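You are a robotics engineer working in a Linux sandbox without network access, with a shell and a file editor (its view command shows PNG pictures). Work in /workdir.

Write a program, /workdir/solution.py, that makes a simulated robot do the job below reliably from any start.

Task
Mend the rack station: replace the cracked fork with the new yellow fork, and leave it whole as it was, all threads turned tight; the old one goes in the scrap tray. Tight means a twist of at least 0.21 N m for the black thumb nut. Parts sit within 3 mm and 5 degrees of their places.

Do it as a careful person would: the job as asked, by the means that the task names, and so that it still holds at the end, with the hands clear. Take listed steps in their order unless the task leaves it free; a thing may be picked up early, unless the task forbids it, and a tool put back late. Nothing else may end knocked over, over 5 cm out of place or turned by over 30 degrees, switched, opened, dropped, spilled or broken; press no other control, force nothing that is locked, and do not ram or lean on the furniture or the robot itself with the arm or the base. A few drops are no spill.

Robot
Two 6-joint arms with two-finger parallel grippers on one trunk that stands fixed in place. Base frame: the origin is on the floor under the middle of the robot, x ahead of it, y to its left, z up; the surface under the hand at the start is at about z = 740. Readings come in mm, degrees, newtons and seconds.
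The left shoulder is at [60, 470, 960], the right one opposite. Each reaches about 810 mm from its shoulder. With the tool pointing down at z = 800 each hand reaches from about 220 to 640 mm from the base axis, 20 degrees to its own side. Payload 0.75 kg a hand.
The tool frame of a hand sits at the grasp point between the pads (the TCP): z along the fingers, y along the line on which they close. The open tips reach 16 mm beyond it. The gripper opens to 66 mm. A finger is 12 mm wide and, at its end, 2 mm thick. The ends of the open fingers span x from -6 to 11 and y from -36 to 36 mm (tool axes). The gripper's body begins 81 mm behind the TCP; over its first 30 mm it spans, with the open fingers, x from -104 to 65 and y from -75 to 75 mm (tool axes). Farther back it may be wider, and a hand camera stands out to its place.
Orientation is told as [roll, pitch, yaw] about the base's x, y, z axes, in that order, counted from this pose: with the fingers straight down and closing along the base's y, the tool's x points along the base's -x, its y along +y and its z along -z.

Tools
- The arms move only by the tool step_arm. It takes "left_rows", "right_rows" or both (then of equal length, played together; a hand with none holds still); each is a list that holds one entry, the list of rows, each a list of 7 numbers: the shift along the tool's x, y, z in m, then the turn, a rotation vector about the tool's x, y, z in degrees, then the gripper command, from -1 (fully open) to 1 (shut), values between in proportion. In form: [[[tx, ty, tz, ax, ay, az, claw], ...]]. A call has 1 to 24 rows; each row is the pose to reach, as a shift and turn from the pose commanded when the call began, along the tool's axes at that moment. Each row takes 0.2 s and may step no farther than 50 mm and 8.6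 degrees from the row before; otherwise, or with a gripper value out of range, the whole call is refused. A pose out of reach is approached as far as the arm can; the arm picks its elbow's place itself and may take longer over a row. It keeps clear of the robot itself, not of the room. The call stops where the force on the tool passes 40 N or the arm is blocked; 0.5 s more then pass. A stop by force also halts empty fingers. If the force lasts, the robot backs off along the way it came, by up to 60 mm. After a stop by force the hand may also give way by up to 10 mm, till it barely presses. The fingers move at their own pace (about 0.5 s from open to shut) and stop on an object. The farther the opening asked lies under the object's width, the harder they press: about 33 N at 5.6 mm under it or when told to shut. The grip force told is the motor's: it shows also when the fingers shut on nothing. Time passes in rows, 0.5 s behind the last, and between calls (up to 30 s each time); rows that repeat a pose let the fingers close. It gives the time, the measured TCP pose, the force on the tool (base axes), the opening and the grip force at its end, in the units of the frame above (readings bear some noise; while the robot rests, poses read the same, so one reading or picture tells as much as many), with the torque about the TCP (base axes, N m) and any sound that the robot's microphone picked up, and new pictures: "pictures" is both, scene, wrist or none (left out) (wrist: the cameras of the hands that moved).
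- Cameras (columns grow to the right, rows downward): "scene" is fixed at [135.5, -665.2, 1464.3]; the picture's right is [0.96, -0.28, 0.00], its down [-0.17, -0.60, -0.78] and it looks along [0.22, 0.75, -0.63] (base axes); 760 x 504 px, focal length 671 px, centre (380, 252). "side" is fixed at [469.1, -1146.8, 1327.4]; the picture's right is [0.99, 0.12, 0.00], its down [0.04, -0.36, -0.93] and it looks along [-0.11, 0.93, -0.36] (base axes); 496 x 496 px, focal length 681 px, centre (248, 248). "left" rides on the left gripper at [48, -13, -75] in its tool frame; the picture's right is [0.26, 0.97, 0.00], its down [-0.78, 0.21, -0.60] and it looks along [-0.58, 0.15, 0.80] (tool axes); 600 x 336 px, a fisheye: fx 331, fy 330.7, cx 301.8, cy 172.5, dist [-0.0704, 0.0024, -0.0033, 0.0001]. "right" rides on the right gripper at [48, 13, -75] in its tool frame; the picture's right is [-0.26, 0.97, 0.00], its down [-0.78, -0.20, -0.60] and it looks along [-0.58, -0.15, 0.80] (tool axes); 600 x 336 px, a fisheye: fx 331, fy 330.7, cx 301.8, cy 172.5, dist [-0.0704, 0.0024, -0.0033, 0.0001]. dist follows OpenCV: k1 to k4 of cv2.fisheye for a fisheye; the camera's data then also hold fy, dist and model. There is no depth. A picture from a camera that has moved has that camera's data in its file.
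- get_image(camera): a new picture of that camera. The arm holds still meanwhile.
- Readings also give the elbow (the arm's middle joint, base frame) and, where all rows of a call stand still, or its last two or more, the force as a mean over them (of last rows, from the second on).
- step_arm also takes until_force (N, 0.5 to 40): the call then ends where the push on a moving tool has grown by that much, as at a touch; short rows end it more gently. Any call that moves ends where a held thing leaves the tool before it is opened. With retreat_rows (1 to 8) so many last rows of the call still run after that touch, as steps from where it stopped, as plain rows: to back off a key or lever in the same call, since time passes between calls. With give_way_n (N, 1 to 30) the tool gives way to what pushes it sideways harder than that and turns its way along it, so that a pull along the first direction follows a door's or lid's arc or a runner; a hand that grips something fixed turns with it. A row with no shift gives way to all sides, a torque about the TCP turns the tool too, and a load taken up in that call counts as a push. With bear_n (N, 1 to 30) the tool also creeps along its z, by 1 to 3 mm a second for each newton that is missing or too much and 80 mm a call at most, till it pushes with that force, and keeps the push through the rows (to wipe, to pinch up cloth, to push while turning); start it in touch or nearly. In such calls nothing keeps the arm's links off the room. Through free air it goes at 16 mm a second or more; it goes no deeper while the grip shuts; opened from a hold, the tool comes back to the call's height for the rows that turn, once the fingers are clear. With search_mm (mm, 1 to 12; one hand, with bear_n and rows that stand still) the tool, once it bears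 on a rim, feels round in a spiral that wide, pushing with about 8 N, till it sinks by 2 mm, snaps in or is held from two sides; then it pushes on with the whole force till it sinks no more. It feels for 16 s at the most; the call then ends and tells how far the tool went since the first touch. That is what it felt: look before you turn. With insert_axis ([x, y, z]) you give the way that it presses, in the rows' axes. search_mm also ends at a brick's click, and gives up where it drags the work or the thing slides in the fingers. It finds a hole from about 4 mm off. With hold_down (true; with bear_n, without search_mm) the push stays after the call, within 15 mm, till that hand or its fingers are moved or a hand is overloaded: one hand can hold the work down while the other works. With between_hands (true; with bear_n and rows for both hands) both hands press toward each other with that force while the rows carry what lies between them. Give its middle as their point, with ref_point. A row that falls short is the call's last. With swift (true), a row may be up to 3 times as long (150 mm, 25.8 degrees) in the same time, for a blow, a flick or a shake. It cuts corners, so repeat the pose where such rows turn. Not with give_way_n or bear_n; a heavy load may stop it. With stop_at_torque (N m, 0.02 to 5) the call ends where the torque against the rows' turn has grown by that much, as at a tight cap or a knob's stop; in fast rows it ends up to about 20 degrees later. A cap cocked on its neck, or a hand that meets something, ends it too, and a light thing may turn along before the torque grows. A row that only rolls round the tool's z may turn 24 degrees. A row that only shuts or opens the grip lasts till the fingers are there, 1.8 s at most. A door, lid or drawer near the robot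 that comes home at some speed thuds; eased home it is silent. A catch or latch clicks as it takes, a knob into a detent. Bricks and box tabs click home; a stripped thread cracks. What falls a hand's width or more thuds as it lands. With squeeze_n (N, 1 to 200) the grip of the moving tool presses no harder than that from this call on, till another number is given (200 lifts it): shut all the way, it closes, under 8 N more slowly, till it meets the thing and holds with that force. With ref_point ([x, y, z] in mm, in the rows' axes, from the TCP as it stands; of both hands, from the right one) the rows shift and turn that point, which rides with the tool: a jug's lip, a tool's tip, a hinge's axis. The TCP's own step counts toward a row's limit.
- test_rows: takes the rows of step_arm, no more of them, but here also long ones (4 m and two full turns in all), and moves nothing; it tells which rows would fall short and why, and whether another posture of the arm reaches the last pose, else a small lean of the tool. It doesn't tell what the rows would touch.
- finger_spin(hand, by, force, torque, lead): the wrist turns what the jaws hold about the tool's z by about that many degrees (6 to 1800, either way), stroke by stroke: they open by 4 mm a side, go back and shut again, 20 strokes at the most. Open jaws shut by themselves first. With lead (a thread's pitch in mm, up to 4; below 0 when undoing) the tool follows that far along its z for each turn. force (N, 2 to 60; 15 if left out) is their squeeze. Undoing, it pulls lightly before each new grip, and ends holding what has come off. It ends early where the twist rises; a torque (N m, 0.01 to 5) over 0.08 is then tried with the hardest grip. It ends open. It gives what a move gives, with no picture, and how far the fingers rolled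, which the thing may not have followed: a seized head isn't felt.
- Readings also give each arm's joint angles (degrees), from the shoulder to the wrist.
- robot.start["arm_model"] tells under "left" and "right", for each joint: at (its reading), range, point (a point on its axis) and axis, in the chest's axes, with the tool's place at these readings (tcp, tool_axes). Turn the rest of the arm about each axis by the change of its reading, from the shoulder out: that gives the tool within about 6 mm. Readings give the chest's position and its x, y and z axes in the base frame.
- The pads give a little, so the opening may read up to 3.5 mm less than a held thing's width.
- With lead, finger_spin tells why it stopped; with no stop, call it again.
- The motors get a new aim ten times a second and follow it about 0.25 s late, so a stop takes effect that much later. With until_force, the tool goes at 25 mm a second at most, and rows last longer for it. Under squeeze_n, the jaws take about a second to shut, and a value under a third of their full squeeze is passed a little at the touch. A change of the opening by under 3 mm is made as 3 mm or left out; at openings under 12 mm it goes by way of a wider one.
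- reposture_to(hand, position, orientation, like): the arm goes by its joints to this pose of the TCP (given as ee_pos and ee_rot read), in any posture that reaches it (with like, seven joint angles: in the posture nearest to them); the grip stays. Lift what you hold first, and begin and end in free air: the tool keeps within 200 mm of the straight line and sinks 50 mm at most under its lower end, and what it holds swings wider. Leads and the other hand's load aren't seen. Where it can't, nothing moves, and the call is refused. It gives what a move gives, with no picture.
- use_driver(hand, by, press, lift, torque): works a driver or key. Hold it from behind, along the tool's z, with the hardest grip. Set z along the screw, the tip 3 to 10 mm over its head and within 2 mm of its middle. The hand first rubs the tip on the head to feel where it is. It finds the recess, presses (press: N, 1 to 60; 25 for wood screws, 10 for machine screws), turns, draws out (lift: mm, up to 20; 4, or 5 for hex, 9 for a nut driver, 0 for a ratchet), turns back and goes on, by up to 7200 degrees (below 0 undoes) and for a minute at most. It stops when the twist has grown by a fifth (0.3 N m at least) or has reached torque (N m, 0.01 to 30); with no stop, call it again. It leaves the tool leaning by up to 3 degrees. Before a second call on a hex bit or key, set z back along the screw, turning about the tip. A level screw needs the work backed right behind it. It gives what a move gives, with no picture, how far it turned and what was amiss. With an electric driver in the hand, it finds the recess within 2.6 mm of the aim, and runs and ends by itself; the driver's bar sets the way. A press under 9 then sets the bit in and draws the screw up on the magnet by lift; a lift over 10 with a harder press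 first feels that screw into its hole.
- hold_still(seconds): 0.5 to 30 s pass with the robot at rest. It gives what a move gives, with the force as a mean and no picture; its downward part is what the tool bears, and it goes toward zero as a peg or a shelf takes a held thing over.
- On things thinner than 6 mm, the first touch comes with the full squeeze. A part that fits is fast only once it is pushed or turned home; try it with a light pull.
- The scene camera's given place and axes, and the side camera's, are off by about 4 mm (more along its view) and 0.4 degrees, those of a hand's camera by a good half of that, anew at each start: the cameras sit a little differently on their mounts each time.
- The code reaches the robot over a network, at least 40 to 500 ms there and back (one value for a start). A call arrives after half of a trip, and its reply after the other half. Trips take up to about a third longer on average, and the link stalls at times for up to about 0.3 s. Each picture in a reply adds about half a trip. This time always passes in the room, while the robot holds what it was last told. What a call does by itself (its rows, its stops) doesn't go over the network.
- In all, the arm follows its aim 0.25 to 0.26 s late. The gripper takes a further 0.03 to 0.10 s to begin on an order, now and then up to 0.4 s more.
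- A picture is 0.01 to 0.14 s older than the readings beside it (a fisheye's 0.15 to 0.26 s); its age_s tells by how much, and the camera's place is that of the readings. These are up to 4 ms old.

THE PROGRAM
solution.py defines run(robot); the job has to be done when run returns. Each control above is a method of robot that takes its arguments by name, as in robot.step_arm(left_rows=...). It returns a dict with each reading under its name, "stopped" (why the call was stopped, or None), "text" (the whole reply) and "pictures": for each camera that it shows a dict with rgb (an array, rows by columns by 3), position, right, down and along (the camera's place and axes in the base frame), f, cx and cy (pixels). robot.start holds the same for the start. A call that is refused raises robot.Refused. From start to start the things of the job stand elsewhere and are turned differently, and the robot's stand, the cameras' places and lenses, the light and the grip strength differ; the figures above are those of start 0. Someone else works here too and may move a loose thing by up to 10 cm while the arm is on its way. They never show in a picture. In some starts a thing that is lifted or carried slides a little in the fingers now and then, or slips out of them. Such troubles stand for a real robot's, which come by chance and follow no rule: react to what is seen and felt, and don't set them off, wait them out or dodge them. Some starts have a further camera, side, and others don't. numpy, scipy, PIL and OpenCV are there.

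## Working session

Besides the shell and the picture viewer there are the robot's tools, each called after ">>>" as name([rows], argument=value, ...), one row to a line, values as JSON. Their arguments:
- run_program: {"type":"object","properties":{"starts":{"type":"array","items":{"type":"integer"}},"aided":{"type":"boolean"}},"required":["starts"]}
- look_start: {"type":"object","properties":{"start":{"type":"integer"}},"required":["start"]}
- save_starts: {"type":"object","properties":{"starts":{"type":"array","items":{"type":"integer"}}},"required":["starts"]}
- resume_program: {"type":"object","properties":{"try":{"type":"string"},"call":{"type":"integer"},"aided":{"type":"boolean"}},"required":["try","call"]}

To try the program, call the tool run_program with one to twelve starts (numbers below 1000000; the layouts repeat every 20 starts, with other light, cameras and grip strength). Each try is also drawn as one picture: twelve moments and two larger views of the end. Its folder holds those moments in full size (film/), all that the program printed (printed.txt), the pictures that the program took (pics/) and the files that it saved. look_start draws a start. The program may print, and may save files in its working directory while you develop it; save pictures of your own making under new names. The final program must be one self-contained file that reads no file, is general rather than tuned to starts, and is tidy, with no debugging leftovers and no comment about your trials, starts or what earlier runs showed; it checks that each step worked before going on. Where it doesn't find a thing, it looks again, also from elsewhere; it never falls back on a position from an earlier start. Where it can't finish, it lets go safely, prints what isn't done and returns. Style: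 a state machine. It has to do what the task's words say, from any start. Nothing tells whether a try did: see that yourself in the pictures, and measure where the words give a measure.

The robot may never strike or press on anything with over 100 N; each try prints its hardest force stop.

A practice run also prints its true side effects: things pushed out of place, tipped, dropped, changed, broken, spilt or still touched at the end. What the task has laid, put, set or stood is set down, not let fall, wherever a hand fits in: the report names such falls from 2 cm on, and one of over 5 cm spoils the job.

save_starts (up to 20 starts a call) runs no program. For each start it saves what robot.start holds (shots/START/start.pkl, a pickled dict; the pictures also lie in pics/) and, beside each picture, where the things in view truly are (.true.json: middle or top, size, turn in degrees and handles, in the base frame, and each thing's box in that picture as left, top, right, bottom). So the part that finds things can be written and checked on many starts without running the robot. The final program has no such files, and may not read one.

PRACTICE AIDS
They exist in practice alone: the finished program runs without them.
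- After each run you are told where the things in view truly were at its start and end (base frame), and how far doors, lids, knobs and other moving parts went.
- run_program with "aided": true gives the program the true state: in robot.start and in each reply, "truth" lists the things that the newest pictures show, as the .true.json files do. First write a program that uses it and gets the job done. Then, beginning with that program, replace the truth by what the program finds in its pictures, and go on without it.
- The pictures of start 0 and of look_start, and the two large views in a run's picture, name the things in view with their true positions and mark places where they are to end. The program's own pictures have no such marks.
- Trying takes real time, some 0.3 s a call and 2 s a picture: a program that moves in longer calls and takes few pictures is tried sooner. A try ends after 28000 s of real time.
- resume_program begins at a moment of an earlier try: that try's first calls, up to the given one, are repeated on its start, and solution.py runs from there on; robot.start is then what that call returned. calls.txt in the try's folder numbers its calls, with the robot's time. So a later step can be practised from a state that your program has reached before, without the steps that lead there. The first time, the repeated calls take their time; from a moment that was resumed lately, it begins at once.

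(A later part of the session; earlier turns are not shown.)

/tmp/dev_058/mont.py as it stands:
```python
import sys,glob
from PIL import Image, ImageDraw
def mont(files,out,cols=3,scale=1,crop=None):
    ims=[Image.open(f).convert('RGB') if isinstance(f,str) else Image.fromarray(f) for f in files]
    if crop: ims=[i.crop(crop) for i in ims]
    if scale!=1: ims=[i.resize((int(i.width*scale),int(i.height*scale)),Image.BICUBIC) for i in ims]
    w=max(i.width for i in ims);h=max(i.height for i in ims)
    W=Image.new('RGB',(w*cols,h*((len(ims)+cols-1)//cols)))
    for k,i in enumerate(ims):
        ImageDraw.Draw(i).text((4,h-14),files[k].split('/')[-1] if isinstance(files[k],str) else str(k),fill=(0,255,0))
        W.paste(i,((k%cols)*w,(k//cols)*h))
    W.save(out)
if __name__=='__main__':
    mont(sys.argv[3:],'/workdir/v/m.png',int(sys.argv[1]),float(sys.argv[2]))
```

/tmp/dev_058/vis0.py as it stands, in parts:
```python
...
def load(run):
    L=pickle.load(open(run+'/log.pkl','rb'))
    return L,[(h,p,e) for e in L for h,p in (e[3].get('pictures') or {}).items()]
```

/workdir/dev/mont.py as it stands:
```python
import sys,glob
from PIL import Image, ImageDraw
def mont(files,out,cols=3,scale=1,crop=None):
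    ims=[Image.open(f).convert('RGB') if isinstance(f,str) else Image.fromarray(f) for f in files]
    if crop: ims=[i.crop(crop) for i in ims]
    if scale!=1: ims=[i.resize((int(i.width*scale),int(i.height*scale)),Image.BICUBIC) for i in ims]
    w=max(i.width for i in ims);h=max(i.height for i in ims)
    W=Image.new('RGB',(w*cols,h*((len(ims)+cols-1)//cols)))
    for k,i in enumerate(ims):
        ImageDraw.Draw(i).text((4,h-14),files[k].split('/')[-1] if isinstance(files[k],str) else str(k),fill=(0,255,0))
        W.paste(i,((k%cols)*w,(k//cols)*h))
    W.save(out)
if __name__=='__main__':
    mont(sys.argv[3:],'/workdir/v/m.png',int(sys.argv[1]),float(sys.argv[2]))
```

```bash
cd /workdir && cat > dev/pm.py <<'E'
# python dev/pm.py RUN_startS cols scale call call ... | a-b : montage of the pictures of these get_image calls
import sys,glob,os,re
sys.path.insert(0,'/workdir/dev')
from mont import mont
def picmap(run):
    d=glob.glob('/workdir/runs/%s*'%run)[0]
    calls=[int(l.split()[0]) for l in open(d+'/calls.txt') if 'get_image' in l]
    pics=sorted((f for f in glob.glob(d+'/pics/*.png') if int(os.path.basename(f).split('_')[0])>0),key=lambda f:int(os.path.basename(f).split('_')[0]))
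    assert len(calls)==len(pics),(len(calls),len(pics))
    return dict(zip(calls,pics))
if __name__=='__main__':
    M=picmap(sys.argv[1]); want=[]
    for a in sys.argv[4:]:
        lo,hi=(a.split('-')*2)[:2]; want+=[c for c in M if int(lo)<=c<=int(hi)]
    print([(c,os.path.basename(M[c])[:-4]) for c in want])
    mont([M[c] for c in want],'/workdir/v/m.png',int(sys.argv[2]),float(sys.argv[3]))
E
python dev/pm.py 073_start120 3 0.85 613-740
```

```text
[(613, '670_left'), (615, '672_left'), (617, '674_left'), (619, '676_left'), (625, '682_left'), (631, '688_left'), (645, '703_right'), (647, '705_right'), (649, '707_right'), (651, '709_right'), (673, '731_right'), (684, '742_left'), (686, '744_left'), (688, '747_left'), (692, '751_left'), (723, '782_left'), (725, '784_left'), (727, '787_left'), (729, '789_left'), (731, '791_left'), (734, '794_scene'), (735, '795_left'), (736, '796_right'), (739, '799_left')]
```

View /workdir/v/m.png

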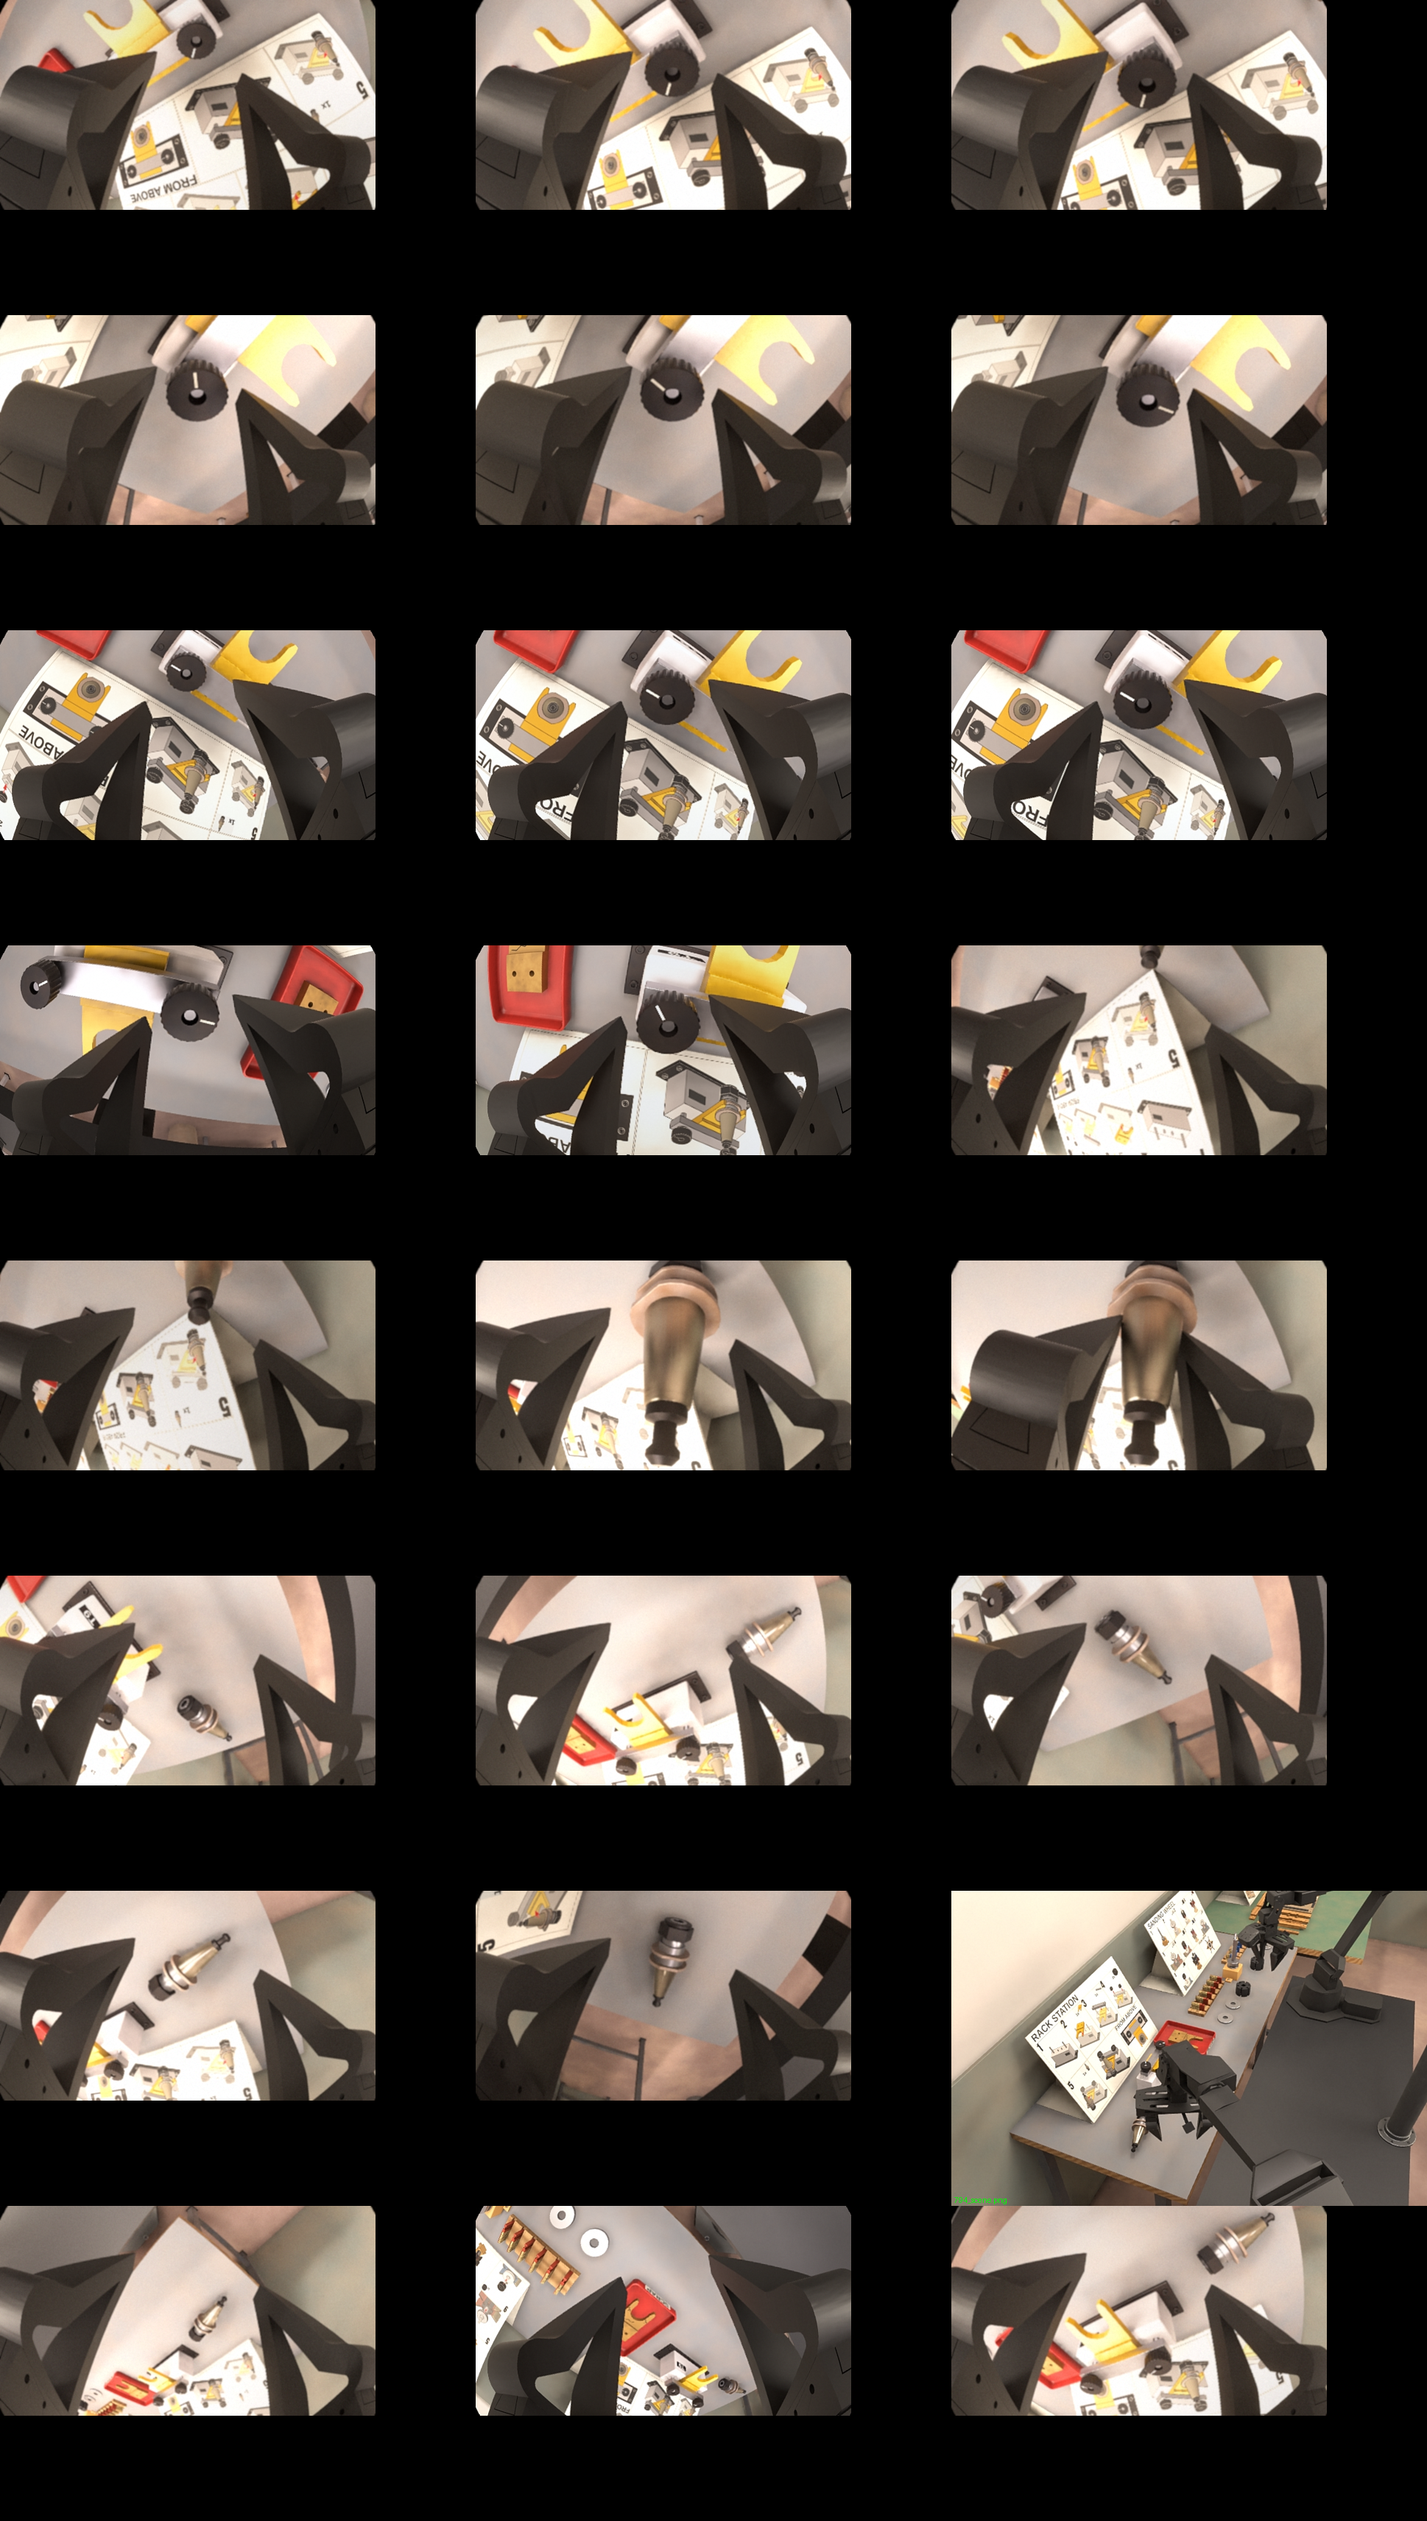

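```bash
cd /workdir && python dev/pm.py 073_start120 4 0.62 764-833
```

```text
[(764, '826_left'), (767, '829_right'), (769, '831_right'), (771, '833_right'), (774, '836_right'), (779, '841_left'), (781, '843_left'), (783, '846_left'), (788, '851_left'), (790, '853_left'), (804, '867_left'), (806, '869_left'), (810, '873_right'), (815, '878_left'), (820, '883_right'), (825, '888_left'), (830, '894_right'), (833, '897_right')]
```

View /workdir/v/m.png

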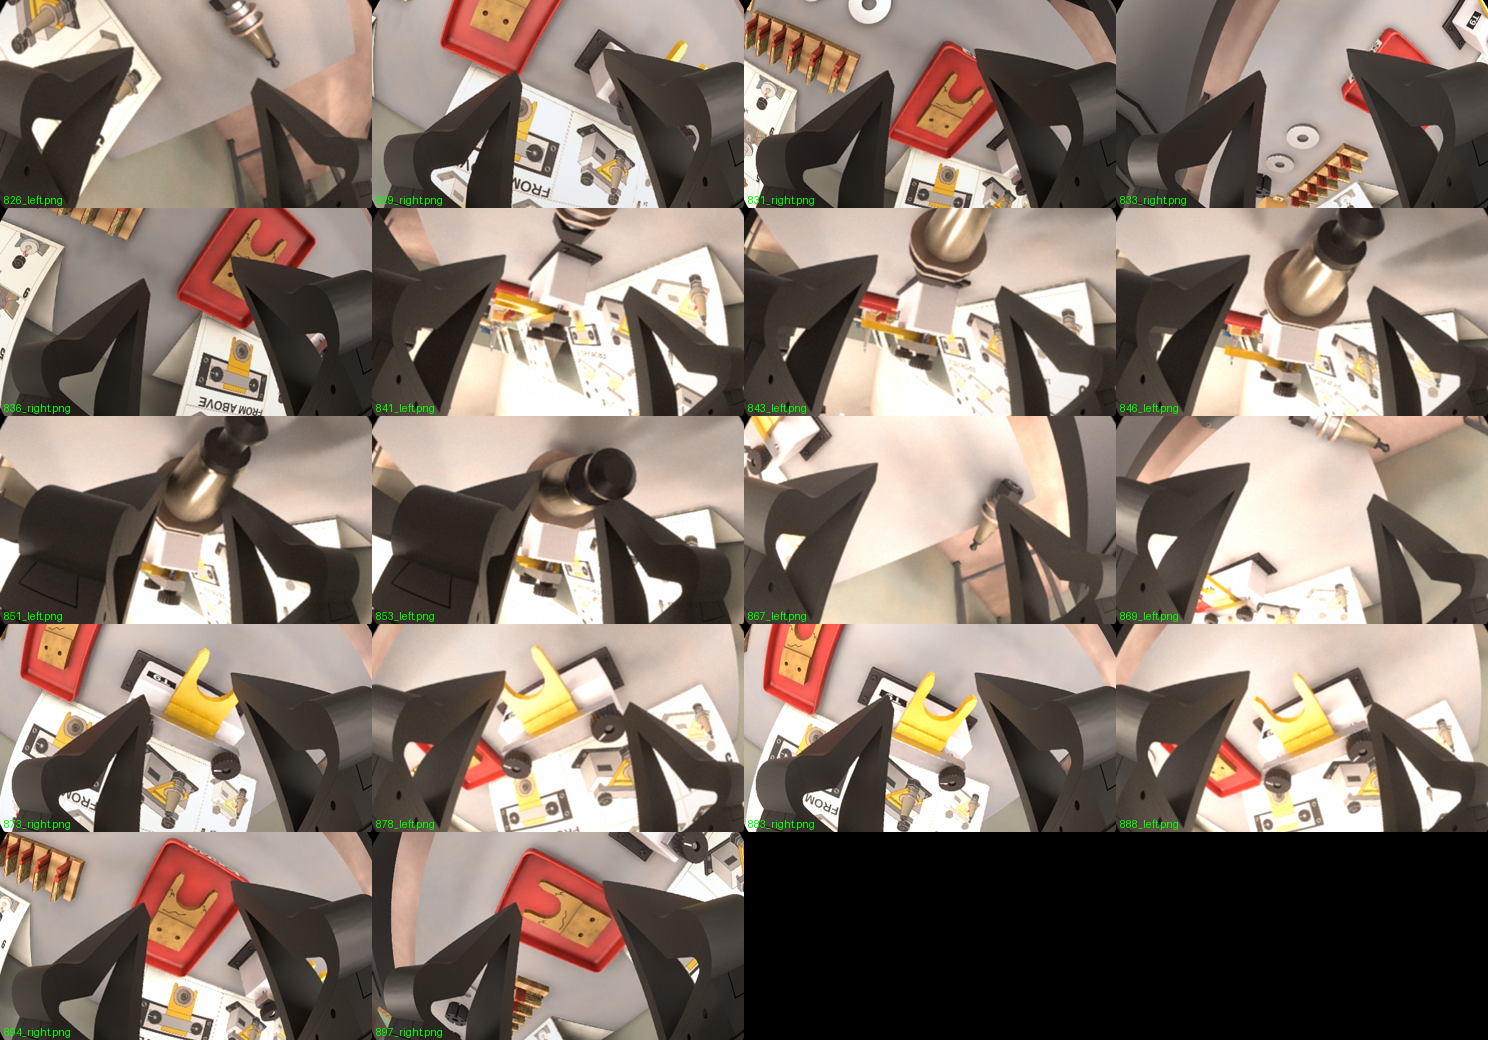

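```bash
cd /workdir && cat dev/endprobe.py dev/xdrop.py; sed -n 68,119p dev/p5_arm.py; grep -l "lay" runs/0*/out.txt 2>/dev/null | wc -l; grep -h "== the tool holder.*lay" runs/0*/out.txt | head -20; grep -l "== the tool holder.*lay" runs/0*/out.txt; awk '$2>560 && $2<830' runs/073_start127/calls.txt | tr '\n' ';' | sed 's/ s step_arm//g; s/ s get_image/ IMG/g'
```

```text
# ---- probe: twist needed to loosen each nut at the end of an earlier try ----
import pickle as _pk, glob as _glob, json as _json
class _R:
    def __init__(s,r,start): s.__dict__.update(r=r,start=start,truth=None)
    def __getattr__(s,n):
        a=getattr(s.r,n)
        if n=='Refused': return a
        def f(**k):
            res=a(**k)
            if res.get('truth'): s.__dict__['truth']=res['truth']
            return res
        return f
def run(robot):
    now=robot.start
    r=robot.get_image(camera='scene'); cam=np.array(r['pictures']['scene']['position'])
    starts={p.split('/')[-2]:_pk.load(open(p,'rb')) for p in _glob.glob('/workdir/shots/1[1-9][0-9]/start.pkl')}
    S=min(starts,key=lambda k:np.linalg.norm(np.array(starts[k]['pictures']['scene']['position'])-cam))
    R=_R(robot,starts[S]); J=Job(R); kit=J.kit
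    for arm in J.arms:
        arm.absorb(robot.hold_still(seconds=0.5)); arm.aim=arm.read.copy()
        for _ in range(4):
            if arm.send([raised(arm.aim,8*(k+1)) for k in range(4)],until_force=0.5)['stopped']: break
        else: print('no stop',arm.side)
        arm.fingers_to(FULL_GAP); arm.last_seen=arm.read.copy()
    seated=[kit.new_fork,kit.bar,*kit.nuts,kit.holder]
    for arm in J.arms: J.park(arm)
    group=[(BASE,pose())]+[(p.shape,p.seat) for p in seated]
    for view,camera in J.far_sights():
        at,score=J.pick_out(view,camera,group,grid(280,640,-300,300,5),range(-30,31,10))
        if score>.52: J.station=at; break
    for p in seated: p.place,p.at,p.tight,p.run_down,p.bears=Place.SEAT,J.station@p.seat,True,True,True
    sights=J.far_sights(); first=list(islice(sights,3)); J.find(kit.tray,chain(first,sights))
    kit.old_fork.place,kit.old_fork.at=Place.TRAY,raised(kit.tray.at,4)
    J.ground=ground_heights(first,J.things(),J.station)
    for nut in kit.nuts:
        J.move=Planner(nut,kit,J.arms,J.station,J.ground).fetch(Place.TABLE); J.approach(); arm=J.move.arm
        J.take_nut_anew(100); out=[]
        for _ in range(12):
            J.turn_nut(-2); out.append(-float(arm.resistance))
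            if len(out)>4 and out[-1]<max(out)-.05: break
        J.turn_nut(4); on=[]
        for _ in range(14):
            J.turn_nut(2); on.append(float(arm.resistance))
            if on[-1]>.45: break
        J.withdraw()
        print(S,nut.name,'loosens at %.2f'%max(out),' '.join('%d'%round(100*t) for t in out),'| back to %.2f'%on[-1])
# drop hook: opens the fingers for a moment after some way travelled with a load
DROP=dict(left=None,move=None,done=0,rng=None)
def arm_drop(J,chance=1.0,span=(15,260),most=99,only=None):
    rng=np.random.default_rng(int(abs(REC.start['left_ee_pos'][0]*1000+REC.start['right_ft_force'][0]*10))+SEED)
    @_patch(Arm,'send')
    def _(old,arm,aims,**k):
        m=J.move
        if not(m and m.arm is arm and m.part.place is Place.HAND and arm.claw>.9): return old(arm,aims,**k)
        if DROP['move'] is not m:
            DROP['move']=m; ok=DROP['done']<most and rng.random()<chance and (only is None or _nm(J,m.part.shape) in only)
            DROP['left']=rng.uniform(*span) if ok else None
        if DROP['left'] is None: return old(arm,aims,**k)
        way=np.cumsum([np.linalg.norm(a[:3,3]-b[:3,3]) for a,b in zip([arm.aim]+aims,aims)]); i=int(np.searchsorted(way,DROP['left'])); DROP['left']-=way[-1]
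        if i>=len(aims): return old(arm,aims,**k)
        i=min(i,17); DROP['left']=None; DROP['done']+=1; aims=aims[:i+3]; aims=aims+[aims[-1]]*(i+7-len(aims)); rows=[]
        say('  DROP',m.part.name,'at',(inv(J.station)@arm.tool@inv(arm.aim)@aims[i]@J.held)[:3,3].astype(int))
        for j,aim in enumerate(aims):
            st=inv(arm.aim)@aim; rows.append([*map(float,st[:3,3]/1000),*map(float,turn_of(st)),1-2*min(arm.gap+14,66)/66 if i<=j<i+4 else 1.0])
        r=REC.step_arm(**{arm.side+'_rows':[rows]}); arm.absorb(r)
        if not r['stopped']:
            r=REC.step_arm(**{arm.side+'_rows':[[[0,0,0,0,0,0,1.]]*2]}); arm.absorb(r); arm.read=aims[-1]
        arm.aim=arm.read
        return r

    def stretch(self, tool):
        return np.linalg.norm(tool[:3, 3] - TOOL_LENGTH * tool[:3, 2] - self.shoulder)


class Arm:
    """One arm. Poses given to it are true ones; it allows for its own misreading and its joints' friction."""

    def __init__(self, robot, side):
        self.robot, self.side = robot, side
        start = robot.start
        u, _, v = np.linalg.svd(np.array(start["chest axes"], float).T)
        self.chain = Chain(start["arm_model"][side], pose(start["chest position"], u @ v))
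        self.absorb(start)
        self.aim = self.read.copy()
        self.claw = -1.0
        self.sag = SAG.copy()
        self.lead = np.zeros(6)
        self.bias = np.zeros(18)
        self.bias_doubt = spread(1.5, 1, 1, 2.5, 2.5, 2, 10, 10, 3, 1, 1, 1.5, *WANDER)
        self.last_seen = self.read.copy()
        view = View(start["pictures"][side])
        self.mount = inv(locate(view, fingers(self.gap), inv(view.told) @ self.read, MOUNT_DOUBT).at)

    def absorb(self, reply):
        def value(name):
            return reply[f"{self.side}_{name}"]

        self.read = pose(value("ee_pos"), Rotation.from_euler("xyz", value("ee_rot"), degrees=True).as_matrix() @ DOWN)
        self.joints = self.chain.solve(self.read, np.array(value("joint angles"), float)[self.chain.used])
        self.gap, self.torque = value("finger_gap"), np.array(value("torque"), float)

    # What the arm reads against where it is.

    def bias_map(self, joints):
        return np.c_[self.chain.forward(joints)[1], np.eye(6), np.eye(6)]

    @property
    def tool(self):
        return nudge(self.read, self.bias_map(self.joints) @ self.bias)

    @property
    def camera(self):
        return self.tool @ self.mount

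    def as_read(self, target):
        read, joints = target, self.chain.seed(target)
        for _ in range(3):
            joints = self.chain.solve(read, joints)
            read = nudge(target, -self.bias_map(joints) @ self.bias)
        return read

13
112 == the tool holder right grip lay 0 leans 43 46 ~46 685 ASTRAY -> TABLE [-206.7 -276.6] t=500
175 == the tool holder right grip lay 0 leans 24 70 ~70 684 ASTRAY -> TABLE [-206.7 -276.6] t=894
234 == the tool holder right grip lay 0 leans 51 38 ~38 669 ASTRAY -> TABLE [-206.7 -276.6] t=1282
308 == the tool holder right grip lay 0 leans 31 62 ~62 735 ASTRAY -> TABLE [-213.6  -81.2] t=1726
429 == the tool holder right grip lay 0 leans 38 54 ~54 441 ASTRAY -> TABLE [-213.6  -81.2] t=2280
676 == the tool holder left grip lay 0 leans 24 70 ~70 787 ASTRAY -> TABLE [-180.7  269.6] t=1467
710 == the tool holder left grip lay 0 leans 43 46 ~46 707 ASTRAY -> TABLE [-172.2  265.5] t=1611
runs/043_start41/out.txt
runs/050_start65/out.txt
runs/057_start71/out.txt
275 561.8;276 563.1;277 563.3 IMG;278 566.1;279 566.3 IMG;280 568.6;281 570.0;282 572.5;283 576.5;284 578.0;285 581.5;286 581.7 IMG;287 586.0;288 586.2 IMG;289 615.5;290 615.6 IMG;291 633.7 IMG;292 651.4;293 653.0;294 653.2 IMG;295 669.2;296 670.7;297 670.9 IMG;298 682.2;299 686.5;300 688.0;301 688.1 IMG;302 699.7;303 702.5;304 704.0;305 704.1 IMG;306 716.0;307 716.2 IMG;308 727.5;309 732.2;310 733.7;311 733.9 IMG;312 748.1;313 752.5;314 753.9;315 754.1 IMG;316 768.4;317 773.0;318 774.5;319 774.6 IMG;320 781.1;321 781.4 IMG;322 787.7;323 787.9 IMG;324 797.5;325 800.0;326 800.2 IMG;327 813.9;328 814.7;329 814.9 IMG;330 820.7;331 823.6;332 825.1;333 826.5;334 828.0;335 829.9;
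```

>>> save_starts(starts=[120,127])

```text
shots/120: start.pkl, pics/000_scene.true.json, pics/000_right.true.json, pics/000_left.true.json, pics/000_side.true.json
shots/127: start.pkl, pics/000_scene.true.json, pics/000_right.true.json, pics/000_left.true.json, pics/000_side.true.json
```

```bash
cd /workdir && sed -n 1,200p runs/043_start41/out.txt | cut -c1-170 | awk '$1>=60 && $1<=240' | head -50; echo ----; awk '$1>=655 && $1<=740' runs/050_start65/out.txt | cut -c1-170 | head -40; echo ---; awk '$1>=690 && $1<=790' runs/057_start71/out.txt | cut -c1-170 | head -30
```

```text
64   ident 3 0.51 [-121 -210   20] tip 89 true-belief [1 0 1] yaw 0 tilt 90/89 24s
66   hint 3 None 17s
67   see l 0.74 908 [-2.2 -0.6 -0.   0.3  0.5 -0. ]
67   hint 4 None 19s
68   hint 5 None 19s
71   hint 6 None 16s
77   hint 7 None 15s
84   hint 8 None 18s
88   see l 0.90 203 [ 6.5 -1.8 -0.6  0.3 -0.1 -0. ]
88   hint 9 None 11s
92   hint 10 None 10s
96   hint 11 None 16s
100   hint 12 None 12s
102   hint 13 None 7s
106   see l 0.79 948 [ 1.6 -2.9  1.  -0.2  0.1 -0. ]
106   hint 14 None 14s
108   hint 15 None 5s
110   hint 16 None 5s
112   hint 17 None 4s
112   FOUND the tool holder ASTRAY
112   truth ['yellow fork [-91 134   7] yaw 131 tilt 0', 'empty tool holder [-120 -211   21] yaw 178 tilt 90', 'scrap tray [  -3 -202   12] yaw -90 tilt 0']
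112   cpu 255.71
112 == the tool holder right grip lay 0 leans 43 46 ~46 685 ASTRAY -> TABLE [-206.7 -276.6] t=500
116   holder 0.65 159 [ 1.8 -3.3  2.6] 
123   SETBACK Setback('the tool holder is not between the fingers')
123 RECOVER
125 SEARCH
139   hint 1 None 15s
139   hint 2 (array([-122, -205,   19]), 89) 12s
145   ident 3 0.51 [-123 -205   20] tip 89 true-belief [1 1 0] yaw 1 tilt 90/89 23s
147   hint 3 None 17s
148   hint 4 None 19s
149   hint 5 None 20s
151   hint 6 None 18s
153   hint 7 None 11s
155   hint 8 None 17s
157   hint 9 None 16s
159   hint 10 None 9s
161   hint 11 None 11s
165   hint 12 None 13s
167   hint 13 None 17s
169   hint 14 None 16s
171   hint 15 None 6s
173   hint 16 None 6s
175   hint 17 None 4s
175   FOUND the tool holder ASTRAY
175   truth ['yellow fork [-91 134   7] yaw 131 tilt 0', 'empty tool holder [-122 -205   21] yaw -171 tilt 90']
175   cpu 256.83
175 == the tool holder right grip lay 0 leans 24 70 ~70 684 ASTRAY -> TABLE [-206.7 -276.6] t=894
186   SETBACK Setback('the tool holder is not between the fingers')
----
657   hint 8 None 6s
659   hint 9 None 17s
661   hint 10 None 9s
663   hint 11 None 13s
666   hint 12 None 18s
668   hint 13 None 14s
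670   hint 14 None 15s
672   hint 15 None 19s
674   hint 16 None 14s
676   hint 17 None 10s
676   FOUND the tool holder ASTRAY
676   truth ['empty tool holder [-70 282  21] yaw 59 tilt 90']
676   cpu 266.49
676 == the tool holder left grip lay 0 leans 24 70 ~70 787 ASTRAY -> TABLE [-180.7  269.6] t=1467
689   holder 0.48 288 [-0.3 -0.3  0.5] 
691   held 0.49 277 [ -6.7  -0.9   8.2   0.9 -11.   -0.4] true-belief [ 2 -1  1] yaw 1 tilt 75/77
737   held 0.56 321 [ -6.7  -0.6  11.8   0.7 -15.2   0.4] true-belief [ 1  2 -1] yaw -2 tilt 16/15
---
694   hint 12 None 8s
696   hint 13 None 10s
700   hint 14 None 10s
702   hint 15 None 24s
706   hint 16 None 5s
710   hint 17 None 20s
710   FOUND the tool holder ASTRAY
710   truth ['empty tool holder [-80  92  23] yaw -33 tilt 90']
710   cpu 327.17
710 == the tool holder left grip lay 0 leans 43 46 ~46 707 ASTRAY -> TABLE [-172.2  265.5] t=1611
717   holder 0.79 274 [ 0.4  0.2 -0.3] 
727   held 0.44 164 [ 7.9  1.   5.6 -1.1  6.7 -0.6] true-belief [ 0 -4  1] yaw 23 tilt 74/83
747   held 0.65 124 [ 7.3  1.7 11.6 -1.9  8.1  1.7] true-belief [ 0 -1  0] yaw -1 tilt 10/8
754 SEARCH
762   hint 1 (array([-172,  267,   62]), 0) 7s
779   ident 3 0.63 [-172  266   61] tip 0 true-belief [ 1 -1  1] yaw -3 tilt 0/0 25s
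779   FOUND the tool holder TABLE
779   truth []
779   cpu 34.61
779 == the tool holder left grip [1] ~0 599 TABLE -> TABLE [-172.2  265.5] t=1768
```

```bash
cd /workdir && for r in 057_start71 050_start65 049_start34 035_start17; do echo "== $r"; grep -B4 -A2 "holder has left" runs/$r/out.txt | cut -c1-150 | head -9; done; cat dev/tr.py
```

```text
== 057_start71
592 == the tool holder right grip [0] ~0 527 TABLE -> SEAT [-60.   0.] t=1100
604   holder 0.65 261 [-0.1  0.   2.9] 
605 SLIDE_IN
633   ! stopped in row 5 (right hand): the held thing left the tool; the commanded pose is now the 
633   SETBACK Setback('the tool holder has left the hand')
633 RECOVER
635 SEARCH
== 050_start65
571 TIGHTEN
592 == the tool holder left grip [3] ~20 560 TABLE -> SEAT [-60.   0.] t=1058
608 SLIDE_IN
620   ! stopped in row 4 (left hand): the held thing left the tool; the commanded pose is now the  
620   SETBACK Setback('the tool holder has left the hand')
620 RECOVER
622 SEARCH
== 049_start34
9 == the tool holder right grip [0] ~0 542 SEAT -> TABLE [-179.9 -285. ] t=17
54   ! stopped in row 5 (right hand): the held thing left the tool; the commanded pose is now the 
54   SETBACK Setback('the tool holder has left the hand')
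54 RECOVER
56 SEARCH
== 035_start17
11 == the tool holder left grip [0] ~0 532 SEAT -> TABLE [ 28.2 270.2] t=17
28   SETBACK Setback('the tool holder has left the hand')
28 RECOVER
30 SEARCH
# python dev/tr.py RUN side name a b
import pickle,sys,glob,numpy as np
L=pickle.load(open(glob.glob('/workdir/runs/%s/log.pkl'%sys.argv[1])[0],'rb')); s=sys.argv[2]
for i in range(int(sys.argv[4]),int(sys.argv[5])+1):
    n,k,r=L[i]
    t=[([int(x) for x in t['centre']],int(t['yaw']),t['tilt']) for t in r.get('truth',[]) if sys.argv[3] in t['name']]
    if n=='step_arm' and s+'_rows' in k:
        tx=r['text']; j=tx.find('out of reach')
        print(i,r['time_s'],len(k[s+'_rows'][0]),r[s+'_ee_pos'],r[s+'_finger_gap'],r.get('sound') or '',*t,*(r[s+'_joint angles'],tx[j+46:j+170].split('\n')[0]) if j>0 else '')
```

```bash
cd /workdir && python dev/tr.py 057_start71 right holder 626 637 | cut -c1-170; echo; python dev/tr.py 050_start65 left holder 614 624 | cut -c1-170; echo; python dev/tr.py 049_start34 right holder 50 58 | cut -c1-170; python - <<'E'
import pickle
L=pickle.load(open('/workdir/runs/057_start71/log.pkl','rb'))
print(L[633][2]['text'][:900]); print(L[633][1])
E
```

```text
626 1156.4 5 [270.8, -98.1, 832.9] 29.5  ([271, -106, 820], -93, 0)
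627 1157.8 4 [273.7, -86.5, 832.1] 29.5  ([274, -95, 819], -93, 0)
628 1159.1 4 [273.1, -75.1, 832.5] 29.5  ([273, -83, 819], -93, 0)
629 1160.7 5 [274.1, -64.0, 833.3] 29.5  ([274, -73, 820], -93, 0)
630 1162.3 5 [276.3, -52.2, 832.1] 29.5  ([276, -61, 819], -93, 0)
631 1164.1 6 [274.5, -50.3, 855.8] 29.5  ([275, -59, 842], -93, 0)
633 1166.9 10 [291.6, -49.4, 855.0] 24.2  ([326, 33, 763], -16, 92)
634 1168.1 2 [291.4, -49.3, 855.0] 65.8  ([325, 32, 763], -33, 90)
635 1170.3 8 [293.7, -45.8, 911.5] 65.8  ([325, 32, 763], -33, 90)
636 1171.8 4 [292.7, -52.7, 923.6] 65.8  ([325, 32, 763], -33, 90)
637 1175.2 14 [233.5, -347.7, 1033.8] 65.8  ([325, 32, 763], -33, 90)

614 1098.4 4 [444.0, 153.0, 826.8] 29.1  ([447, 153, 814], -89, 1)
615 1100.0 5 [440.0, 142.7, 828.6] 29.1  ([442, 142, 815], -89, 1)
616 1101.5 5 [435.4, 132.4, 829.7] 29.1  ([438, 132, 816], -89, 1)
617 1103.1 5 [428.9, 122.9, 829.2] 29.1  ([431, 122, 816], -89, 1)
618 1104.6 5 [422.4, 112.3, 829.2] 29.1  ([424, 112, 816], -89, 1)
619 1106.0 4 [417.0, 102.3, 829.7] 29.1  ([419, 101, 816], -89, 0)
620 1107.2 4 [413.8, 91.0, 834.0] 24.0  ([368, 207, 763], 53, 95)
621 1108.4 2 [413.6, 91.2, 834.0] 65.8  ([384, 222, 761], 59, 92)
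622 1110.7 8 [415.4, 90.2, 891.9] 65.8  ([385, 222, 761], 59, 90)
623 1112.2 4 [415.9, 89.3, 913.9] 65.8  ([385, 222, 761], 59, 90)
624 1113.5 4 [405.2, 108.4, 910.1] 65.8  ([385, 222, 761], 59, 90)

50 102.9 5 [335.7, -346.2, 839.1] 29.1  ([333, -348, 825], -90, 0)
51 104.8 5 [333.4, -357.2, 839.0] 29.1  ([331, -359, 825], -91, 1)
52 106.7 5 [331.8, -370.3, 838.6] 29.1  ([329, -372, 825], -91, 0)
53 108.3 4 [329.8, -379.9, 839.1] 29.1  ([327, -382, 825], -91, 0)
54 109.8 5 [329.7, -391.8, 841.1] 0.0  ([167, -512, 541], -105, 153)
55 111.4 2 [329.2, -392.0, 841.5] 66.0  ([10, -581, 21], -34, 90)
56 114.0 9 [330.0, -395.9, 893.9] 66.0  ([10, -581, 21], -34, 90)
57 115.8 4 [330.7, -397.7, 904.5] 66.0  ([10, -581, 21], -34, 90)
58 117.4 4 [323.7, -393.4, 924.2] 66.0  ([10, -581, 21], -34, 90)
time_s: 1166.9
left_ee_pos: [217.5, 312.6, 1031.1]
left_ee_rot: [2.7, 0.6, -71.1]
left_ft_force: [0.8, 1.0, 1.1]
left_torque: [0.02, 0.0, 0.02]
left_finger_gap: 44.4
left_finger_force: 0.0
left_joint angles: [47.5, -26.0, 0.0, 120.8, -2.8, 84.7, -23.4]
left_elbow: [6.9, 528.0, 1256.2]
right_ee_pos: [291.6, -49.4, 855.0]
right_ee_rot: [-0.8, -2.5, 54.7]
right_ft_force: [-0.3, -0.5, -0.5]
right_torque: [-0.03, -0.02, -0.02]
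right_finger_gap: 24.2
right_finger_force: 0.0
right_joint angles: [61.6, 30.5, 0.0, 86.0, -1.2, 61.2, 7.4]
right_elbow: [156.9, -290.9, 1188.2]
right joints allow a turn about the tool's z of: [160.0, -180.0]
chest position: [0.2, -0.1, 960.1]
chest axes: [[1.0, 0.0, 0.0], [0.0, 1.0, 0.0], [0.0, 0.0, 1.0]]
stopped in row 5 (right hand): the held thing left the tool; the commanded pose is now the measured one
{'right_rows': [[[0.0005954013683411005, -0.007676920002416182, 0.015091121844185068, 0.29500589532694627, 1.4981060935948483, 0.2731694803786132, 0.2727272727272727], [-0.0014970708374507354, -0.010749631546550745, 0.01677949770672774, 0.22593892221489356, 1.3952680904066705, 0.26289243704334836, 0.2727272727272727], [-0.003569188770253419, -0.013936659397376445, 0.018465787976966682, 0.1895529276583715, 1.2976602478753578, 0.23581744027731125, 0.2727272727272727], [-0.005379512153986269, -0.017173692582573494, 0.02014522321396612, 0.16772673483320638, 1.2745690776932181, 0.20707030741319998, 0.2727272727272727], [-0.007118641289767169, -0.020420261814280877, 0.02182262342207753, 0.14873498651340705, 1.271327791229821, 0.17826825695430168, 0.2727272727272727], [-0.008856267882507013, -0.023666449518035336, 0.02349958389439621, 0.1296992565303461, 1.2679441510220952, 0.14941229041186066, 0.2727272727272727], [-0.009898123099434088, -0.025613967508921233, 0.024505542724247903, 0.11825679581226933, 1.26584506745859, 0.13207268115771456, 0.2727272727272727], [-0.010417469718901203, -0.026588829139605197, 0.02500884669112895, 0.11253726733451391, 1.2647510857651396, 0.12340087800149153, 0.2727272727272727], [-0.010592239012260507, -0.026912357386777386, 0.02517613322834859, 0.11062096789474497, 1.2644135003837016, 0.12050291105099378, 0.2727272727272727], [-0.010592239012260507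, -0.026912357386777386, 0.02517613322834859, 0.11062096789474465, 1.2644135003837018, 0.12050291105099381, 0.2727272727272727]]]}
```

```bash
cd /workdir && cat dev/slips.py; python - <<'E'
import pickle,glob
L=pickle.load(open('/workdir/runs/035_start17/log.pkl','rb'))
for i in range(22,31):
    n,k,r=L[i]
    if n=='step_arm': print(i,r['time_s'],len(k.get('left_rows',[[]])[0]),r['left_ee_pos'],r['left_finger_gap'],r['left_finger_force'],r.get('stopped'),[([int(x) for x in t['centre']],int(t['yaw']),t['tilt']) for t in r.get('truth',[]) if 'holder' in t['name']])
E
python dev/slips.py 2>&1 | cut -c1-220 | tail -30
```

```text
import pickle,glob,numpy as np,sys
for d in sorted(glob.glob('/workdir/runs/0[3-9]*')):
    if d[-12:].split('/')[-1][:3] in('036','037','038','039','041','042','043') or d.split('/')[-1][:3]<(sys.argv[1] if len(sys.argv)>1 else '0'): continue
    try: L=pickle.load(open(d+'/log.pkl','rb'))
    except: continue
    for i,e in enumerate(L):
        if e and e[2].get('stopped') and 'left the tool' in e[2]['stopped']:
            s='left' if 'left_rows' in e[1] else 'right'; j=i-1
            while L[j][0]!='step_arm': j-=1
            a,b=L[j][2],e[2]
            if not a.get('truth'): continue
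            t=min([t for t in a['truth'] if any(w in t['name'] for w in('thumb','fork','holder','bar')) and 'scrap' not in t['name']],key=lambda t:np.linalg.norm(np.array(t['centre'])-a[s+'_ee_pos']))
            off=np.array(t['centre'])-a[s+'_ee_pos']; exp=np.array(b[s+'_ee_pos'])+off; o=[]
            for r in (b,L[i+1][2],L[i+3][2]):
                c=[u for u in r['truth'] if u['name']==t['name'] and not any(u['centre']==v.get('centre') for v in a['truth'] if v is not t)]
                o+=[((np.array(u['centre'])-exp).astype(int).tolist(),u['tilt']) for u in c]
            print(d.split('/')[-1],i,t['name'][-9:],'z',int(exp[2]),'yaw',b[s+'_ee_rot'][2],'row',b['stopped'][15:17],'/',len(e[1][s+'_rows'][0]),'gap',b[s+'_finger_gap'],o)
23 41.7 5 [340.3, 35.5, 842.4] 29.4 33.1 None [([340, 41, 831], -89, 0)]
24 43.6 6 [331.2, 35.7, 842.5] 29.4 33.0 None [([331, 41, 831], -89, 0)]
25 45.4 6 [324.5, 36.8, 842.3] 29.4 32.9 None [([325, 42, 831], -88, 0)]
26 47.2 6 [315.7, 37.5, 841.2] 29.4 33.3 None [([315, 43, 830], -88, 4)]
27 49.0 6 [305.9, 35.8, 842.6] 29.4 0.1 None [([307, 48, 805], -89, 1)]
28 50.9 6 [300.8, 37.8, 841.5] 21.8 33.1 None [([303, 48, 803], -88, 3)]
29 52.1 2 [297.3, 35.8, 844.0] 66.0 0.1 None [([301, 51, 803], -88, 0)]
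30 54.5 9 [297.3, 36.4, 893.7] 66.0 0.1 None [([301, 51, 802], -88, 0)]
032_start5 183 clamp bar z 895 yaw -93.5 row 11 / 13 gap 0.0 [([-89, -42, -139], 68), ([-106, -53, -149], 180), ([-106, -53, -149], 180)]
034_start9 244 llow fork z 872 yaw -5.4 row 6  / 7 gap 0.0 [([-4, 5, -125], 0), ([-4, 5, -125], 0), ([-4, 5, -125], 0)]
035_start21 303 thumb nut z 765 yaw -16.6 row 7  / 8 gap 0.0 [([0, -1, -16], 0), ([0, -1, -16], 0), ([0, -1, -16], 0)]
035_start21 323 thumb nut z 859 yaw -32.9 row 3  / 8 gap 0.0 [([8, 44, -110], 0), ([8, 44, -110], 0), ([8, 44, -110], 0)]
040_start21 235 clamp bar z 867 yaw -87.6 row 11 / 13 gap 0.0 [([0, 1, -37], 0), ([0, 1, -37], 0), ([0, 1, -37], 0)]
040_start21 272 clamp bar z 867 yaw -87.2 row 10 / 13 gap 0.0 [([0, 0, -37], 0), ([0, 0, -37], 0), ([0, 0, -37], 0)]
040_start9 242 cked fork z 877 yaw 6.8 row 6  / 7 gap 0.0 [([-67, 8, -130], 0), ([-67, 8, -130], 0), ([-67, 8, -130], 0)]
044_start63 134 thumb nut z 875 yaw -164.1 row 5  / 6 gap 0.0 [([-485, -110, -814], 81), ([-1396, -165, -860], 90), ([-1931, -22, -860], 90)]
044_start66 400 clamp bar z 772 yaw -80.7 row 5  / 5 gap 0.0 [([-1, 1, -26], 0), ([-1, 1, -26], 0), ([-1, 1, -26], 0)]
044_start72 135 thumb nut z 876 yaw 107.0 row 8  / 14 gap 0.0 [([-147, -52, -127], 180), ([-147, -52, -127], 180), ([-147, -52, -127], 180)]
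049_start34 54 ol holder z 827 yaw 68.8 row 5  / 5 gap 0.0 [([-159, -118, -286], 153), ([-316, -187, -806], 90), ([-316, -187, -806], 90)]
049_start65 415 thumb nut z 858 yaw 115.6 row 6  / 14 gap 0.0 [([7, -3, -5], 0), ([7, -3, -5], 0), ([7, -3, -5], 0)]
050_start34 251 cked fork z 840 yaw 11.6 row 7  / 9 gap 0.0 [([0, -2, -23], 0), ([0, -2, -23], 0), ([0, -2, -23], 0)]
050_start65 620 ol holder z 820 yaw -64.6 row 4  / 4 gap 24.0 [([-47, 117, -57], 95), ([-31, 132, -59], 92), ([-30, 132, -59], 90)]
053_start30 588 thumb nut z 851 yaw -148.8 row 1  / 1 gap 0.0 [([-1, 0, -6], 0), ([-1, 0, -6], 0), ([-1, 0, -6], 0)]
053_start30 589 thumb nut z 845 yaw -148.8 row 1  / 1 gap 0.0 [([0, 0, 0], 0), ([0, 0, 0], 0), ([0, 0, 0], 0)]
053_start33 266 cked fork z 838 yaw -3.2 row 7  / 9 gap 0.0 [([0, -1, -21], 0), ([0, -1, -21], 0), ([0, -1, -21], 0)]
057_start71 633 ol holder z 841 yaw 54.7 row 5  / 10 gap 24.2 [([33, 91, -78], 92), ([32, 90, -78], 90), ([32, 90, -78], 90)]
057_start74 371 clamp bar z 783 yaw 115.5 row 5  / 5 gap 0.0 [([-1, -1, -37], 0), ([-1, -1, -37], 0), ([-1, -1, -37], 0)]
057_start95 256 cked fork z 836 yaw -1.9 row 6  / 9 gap 0.0 [([2, 1, -19], 0), ([2, 1, -19], 0), ([2, 1, -19], 0)]
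```

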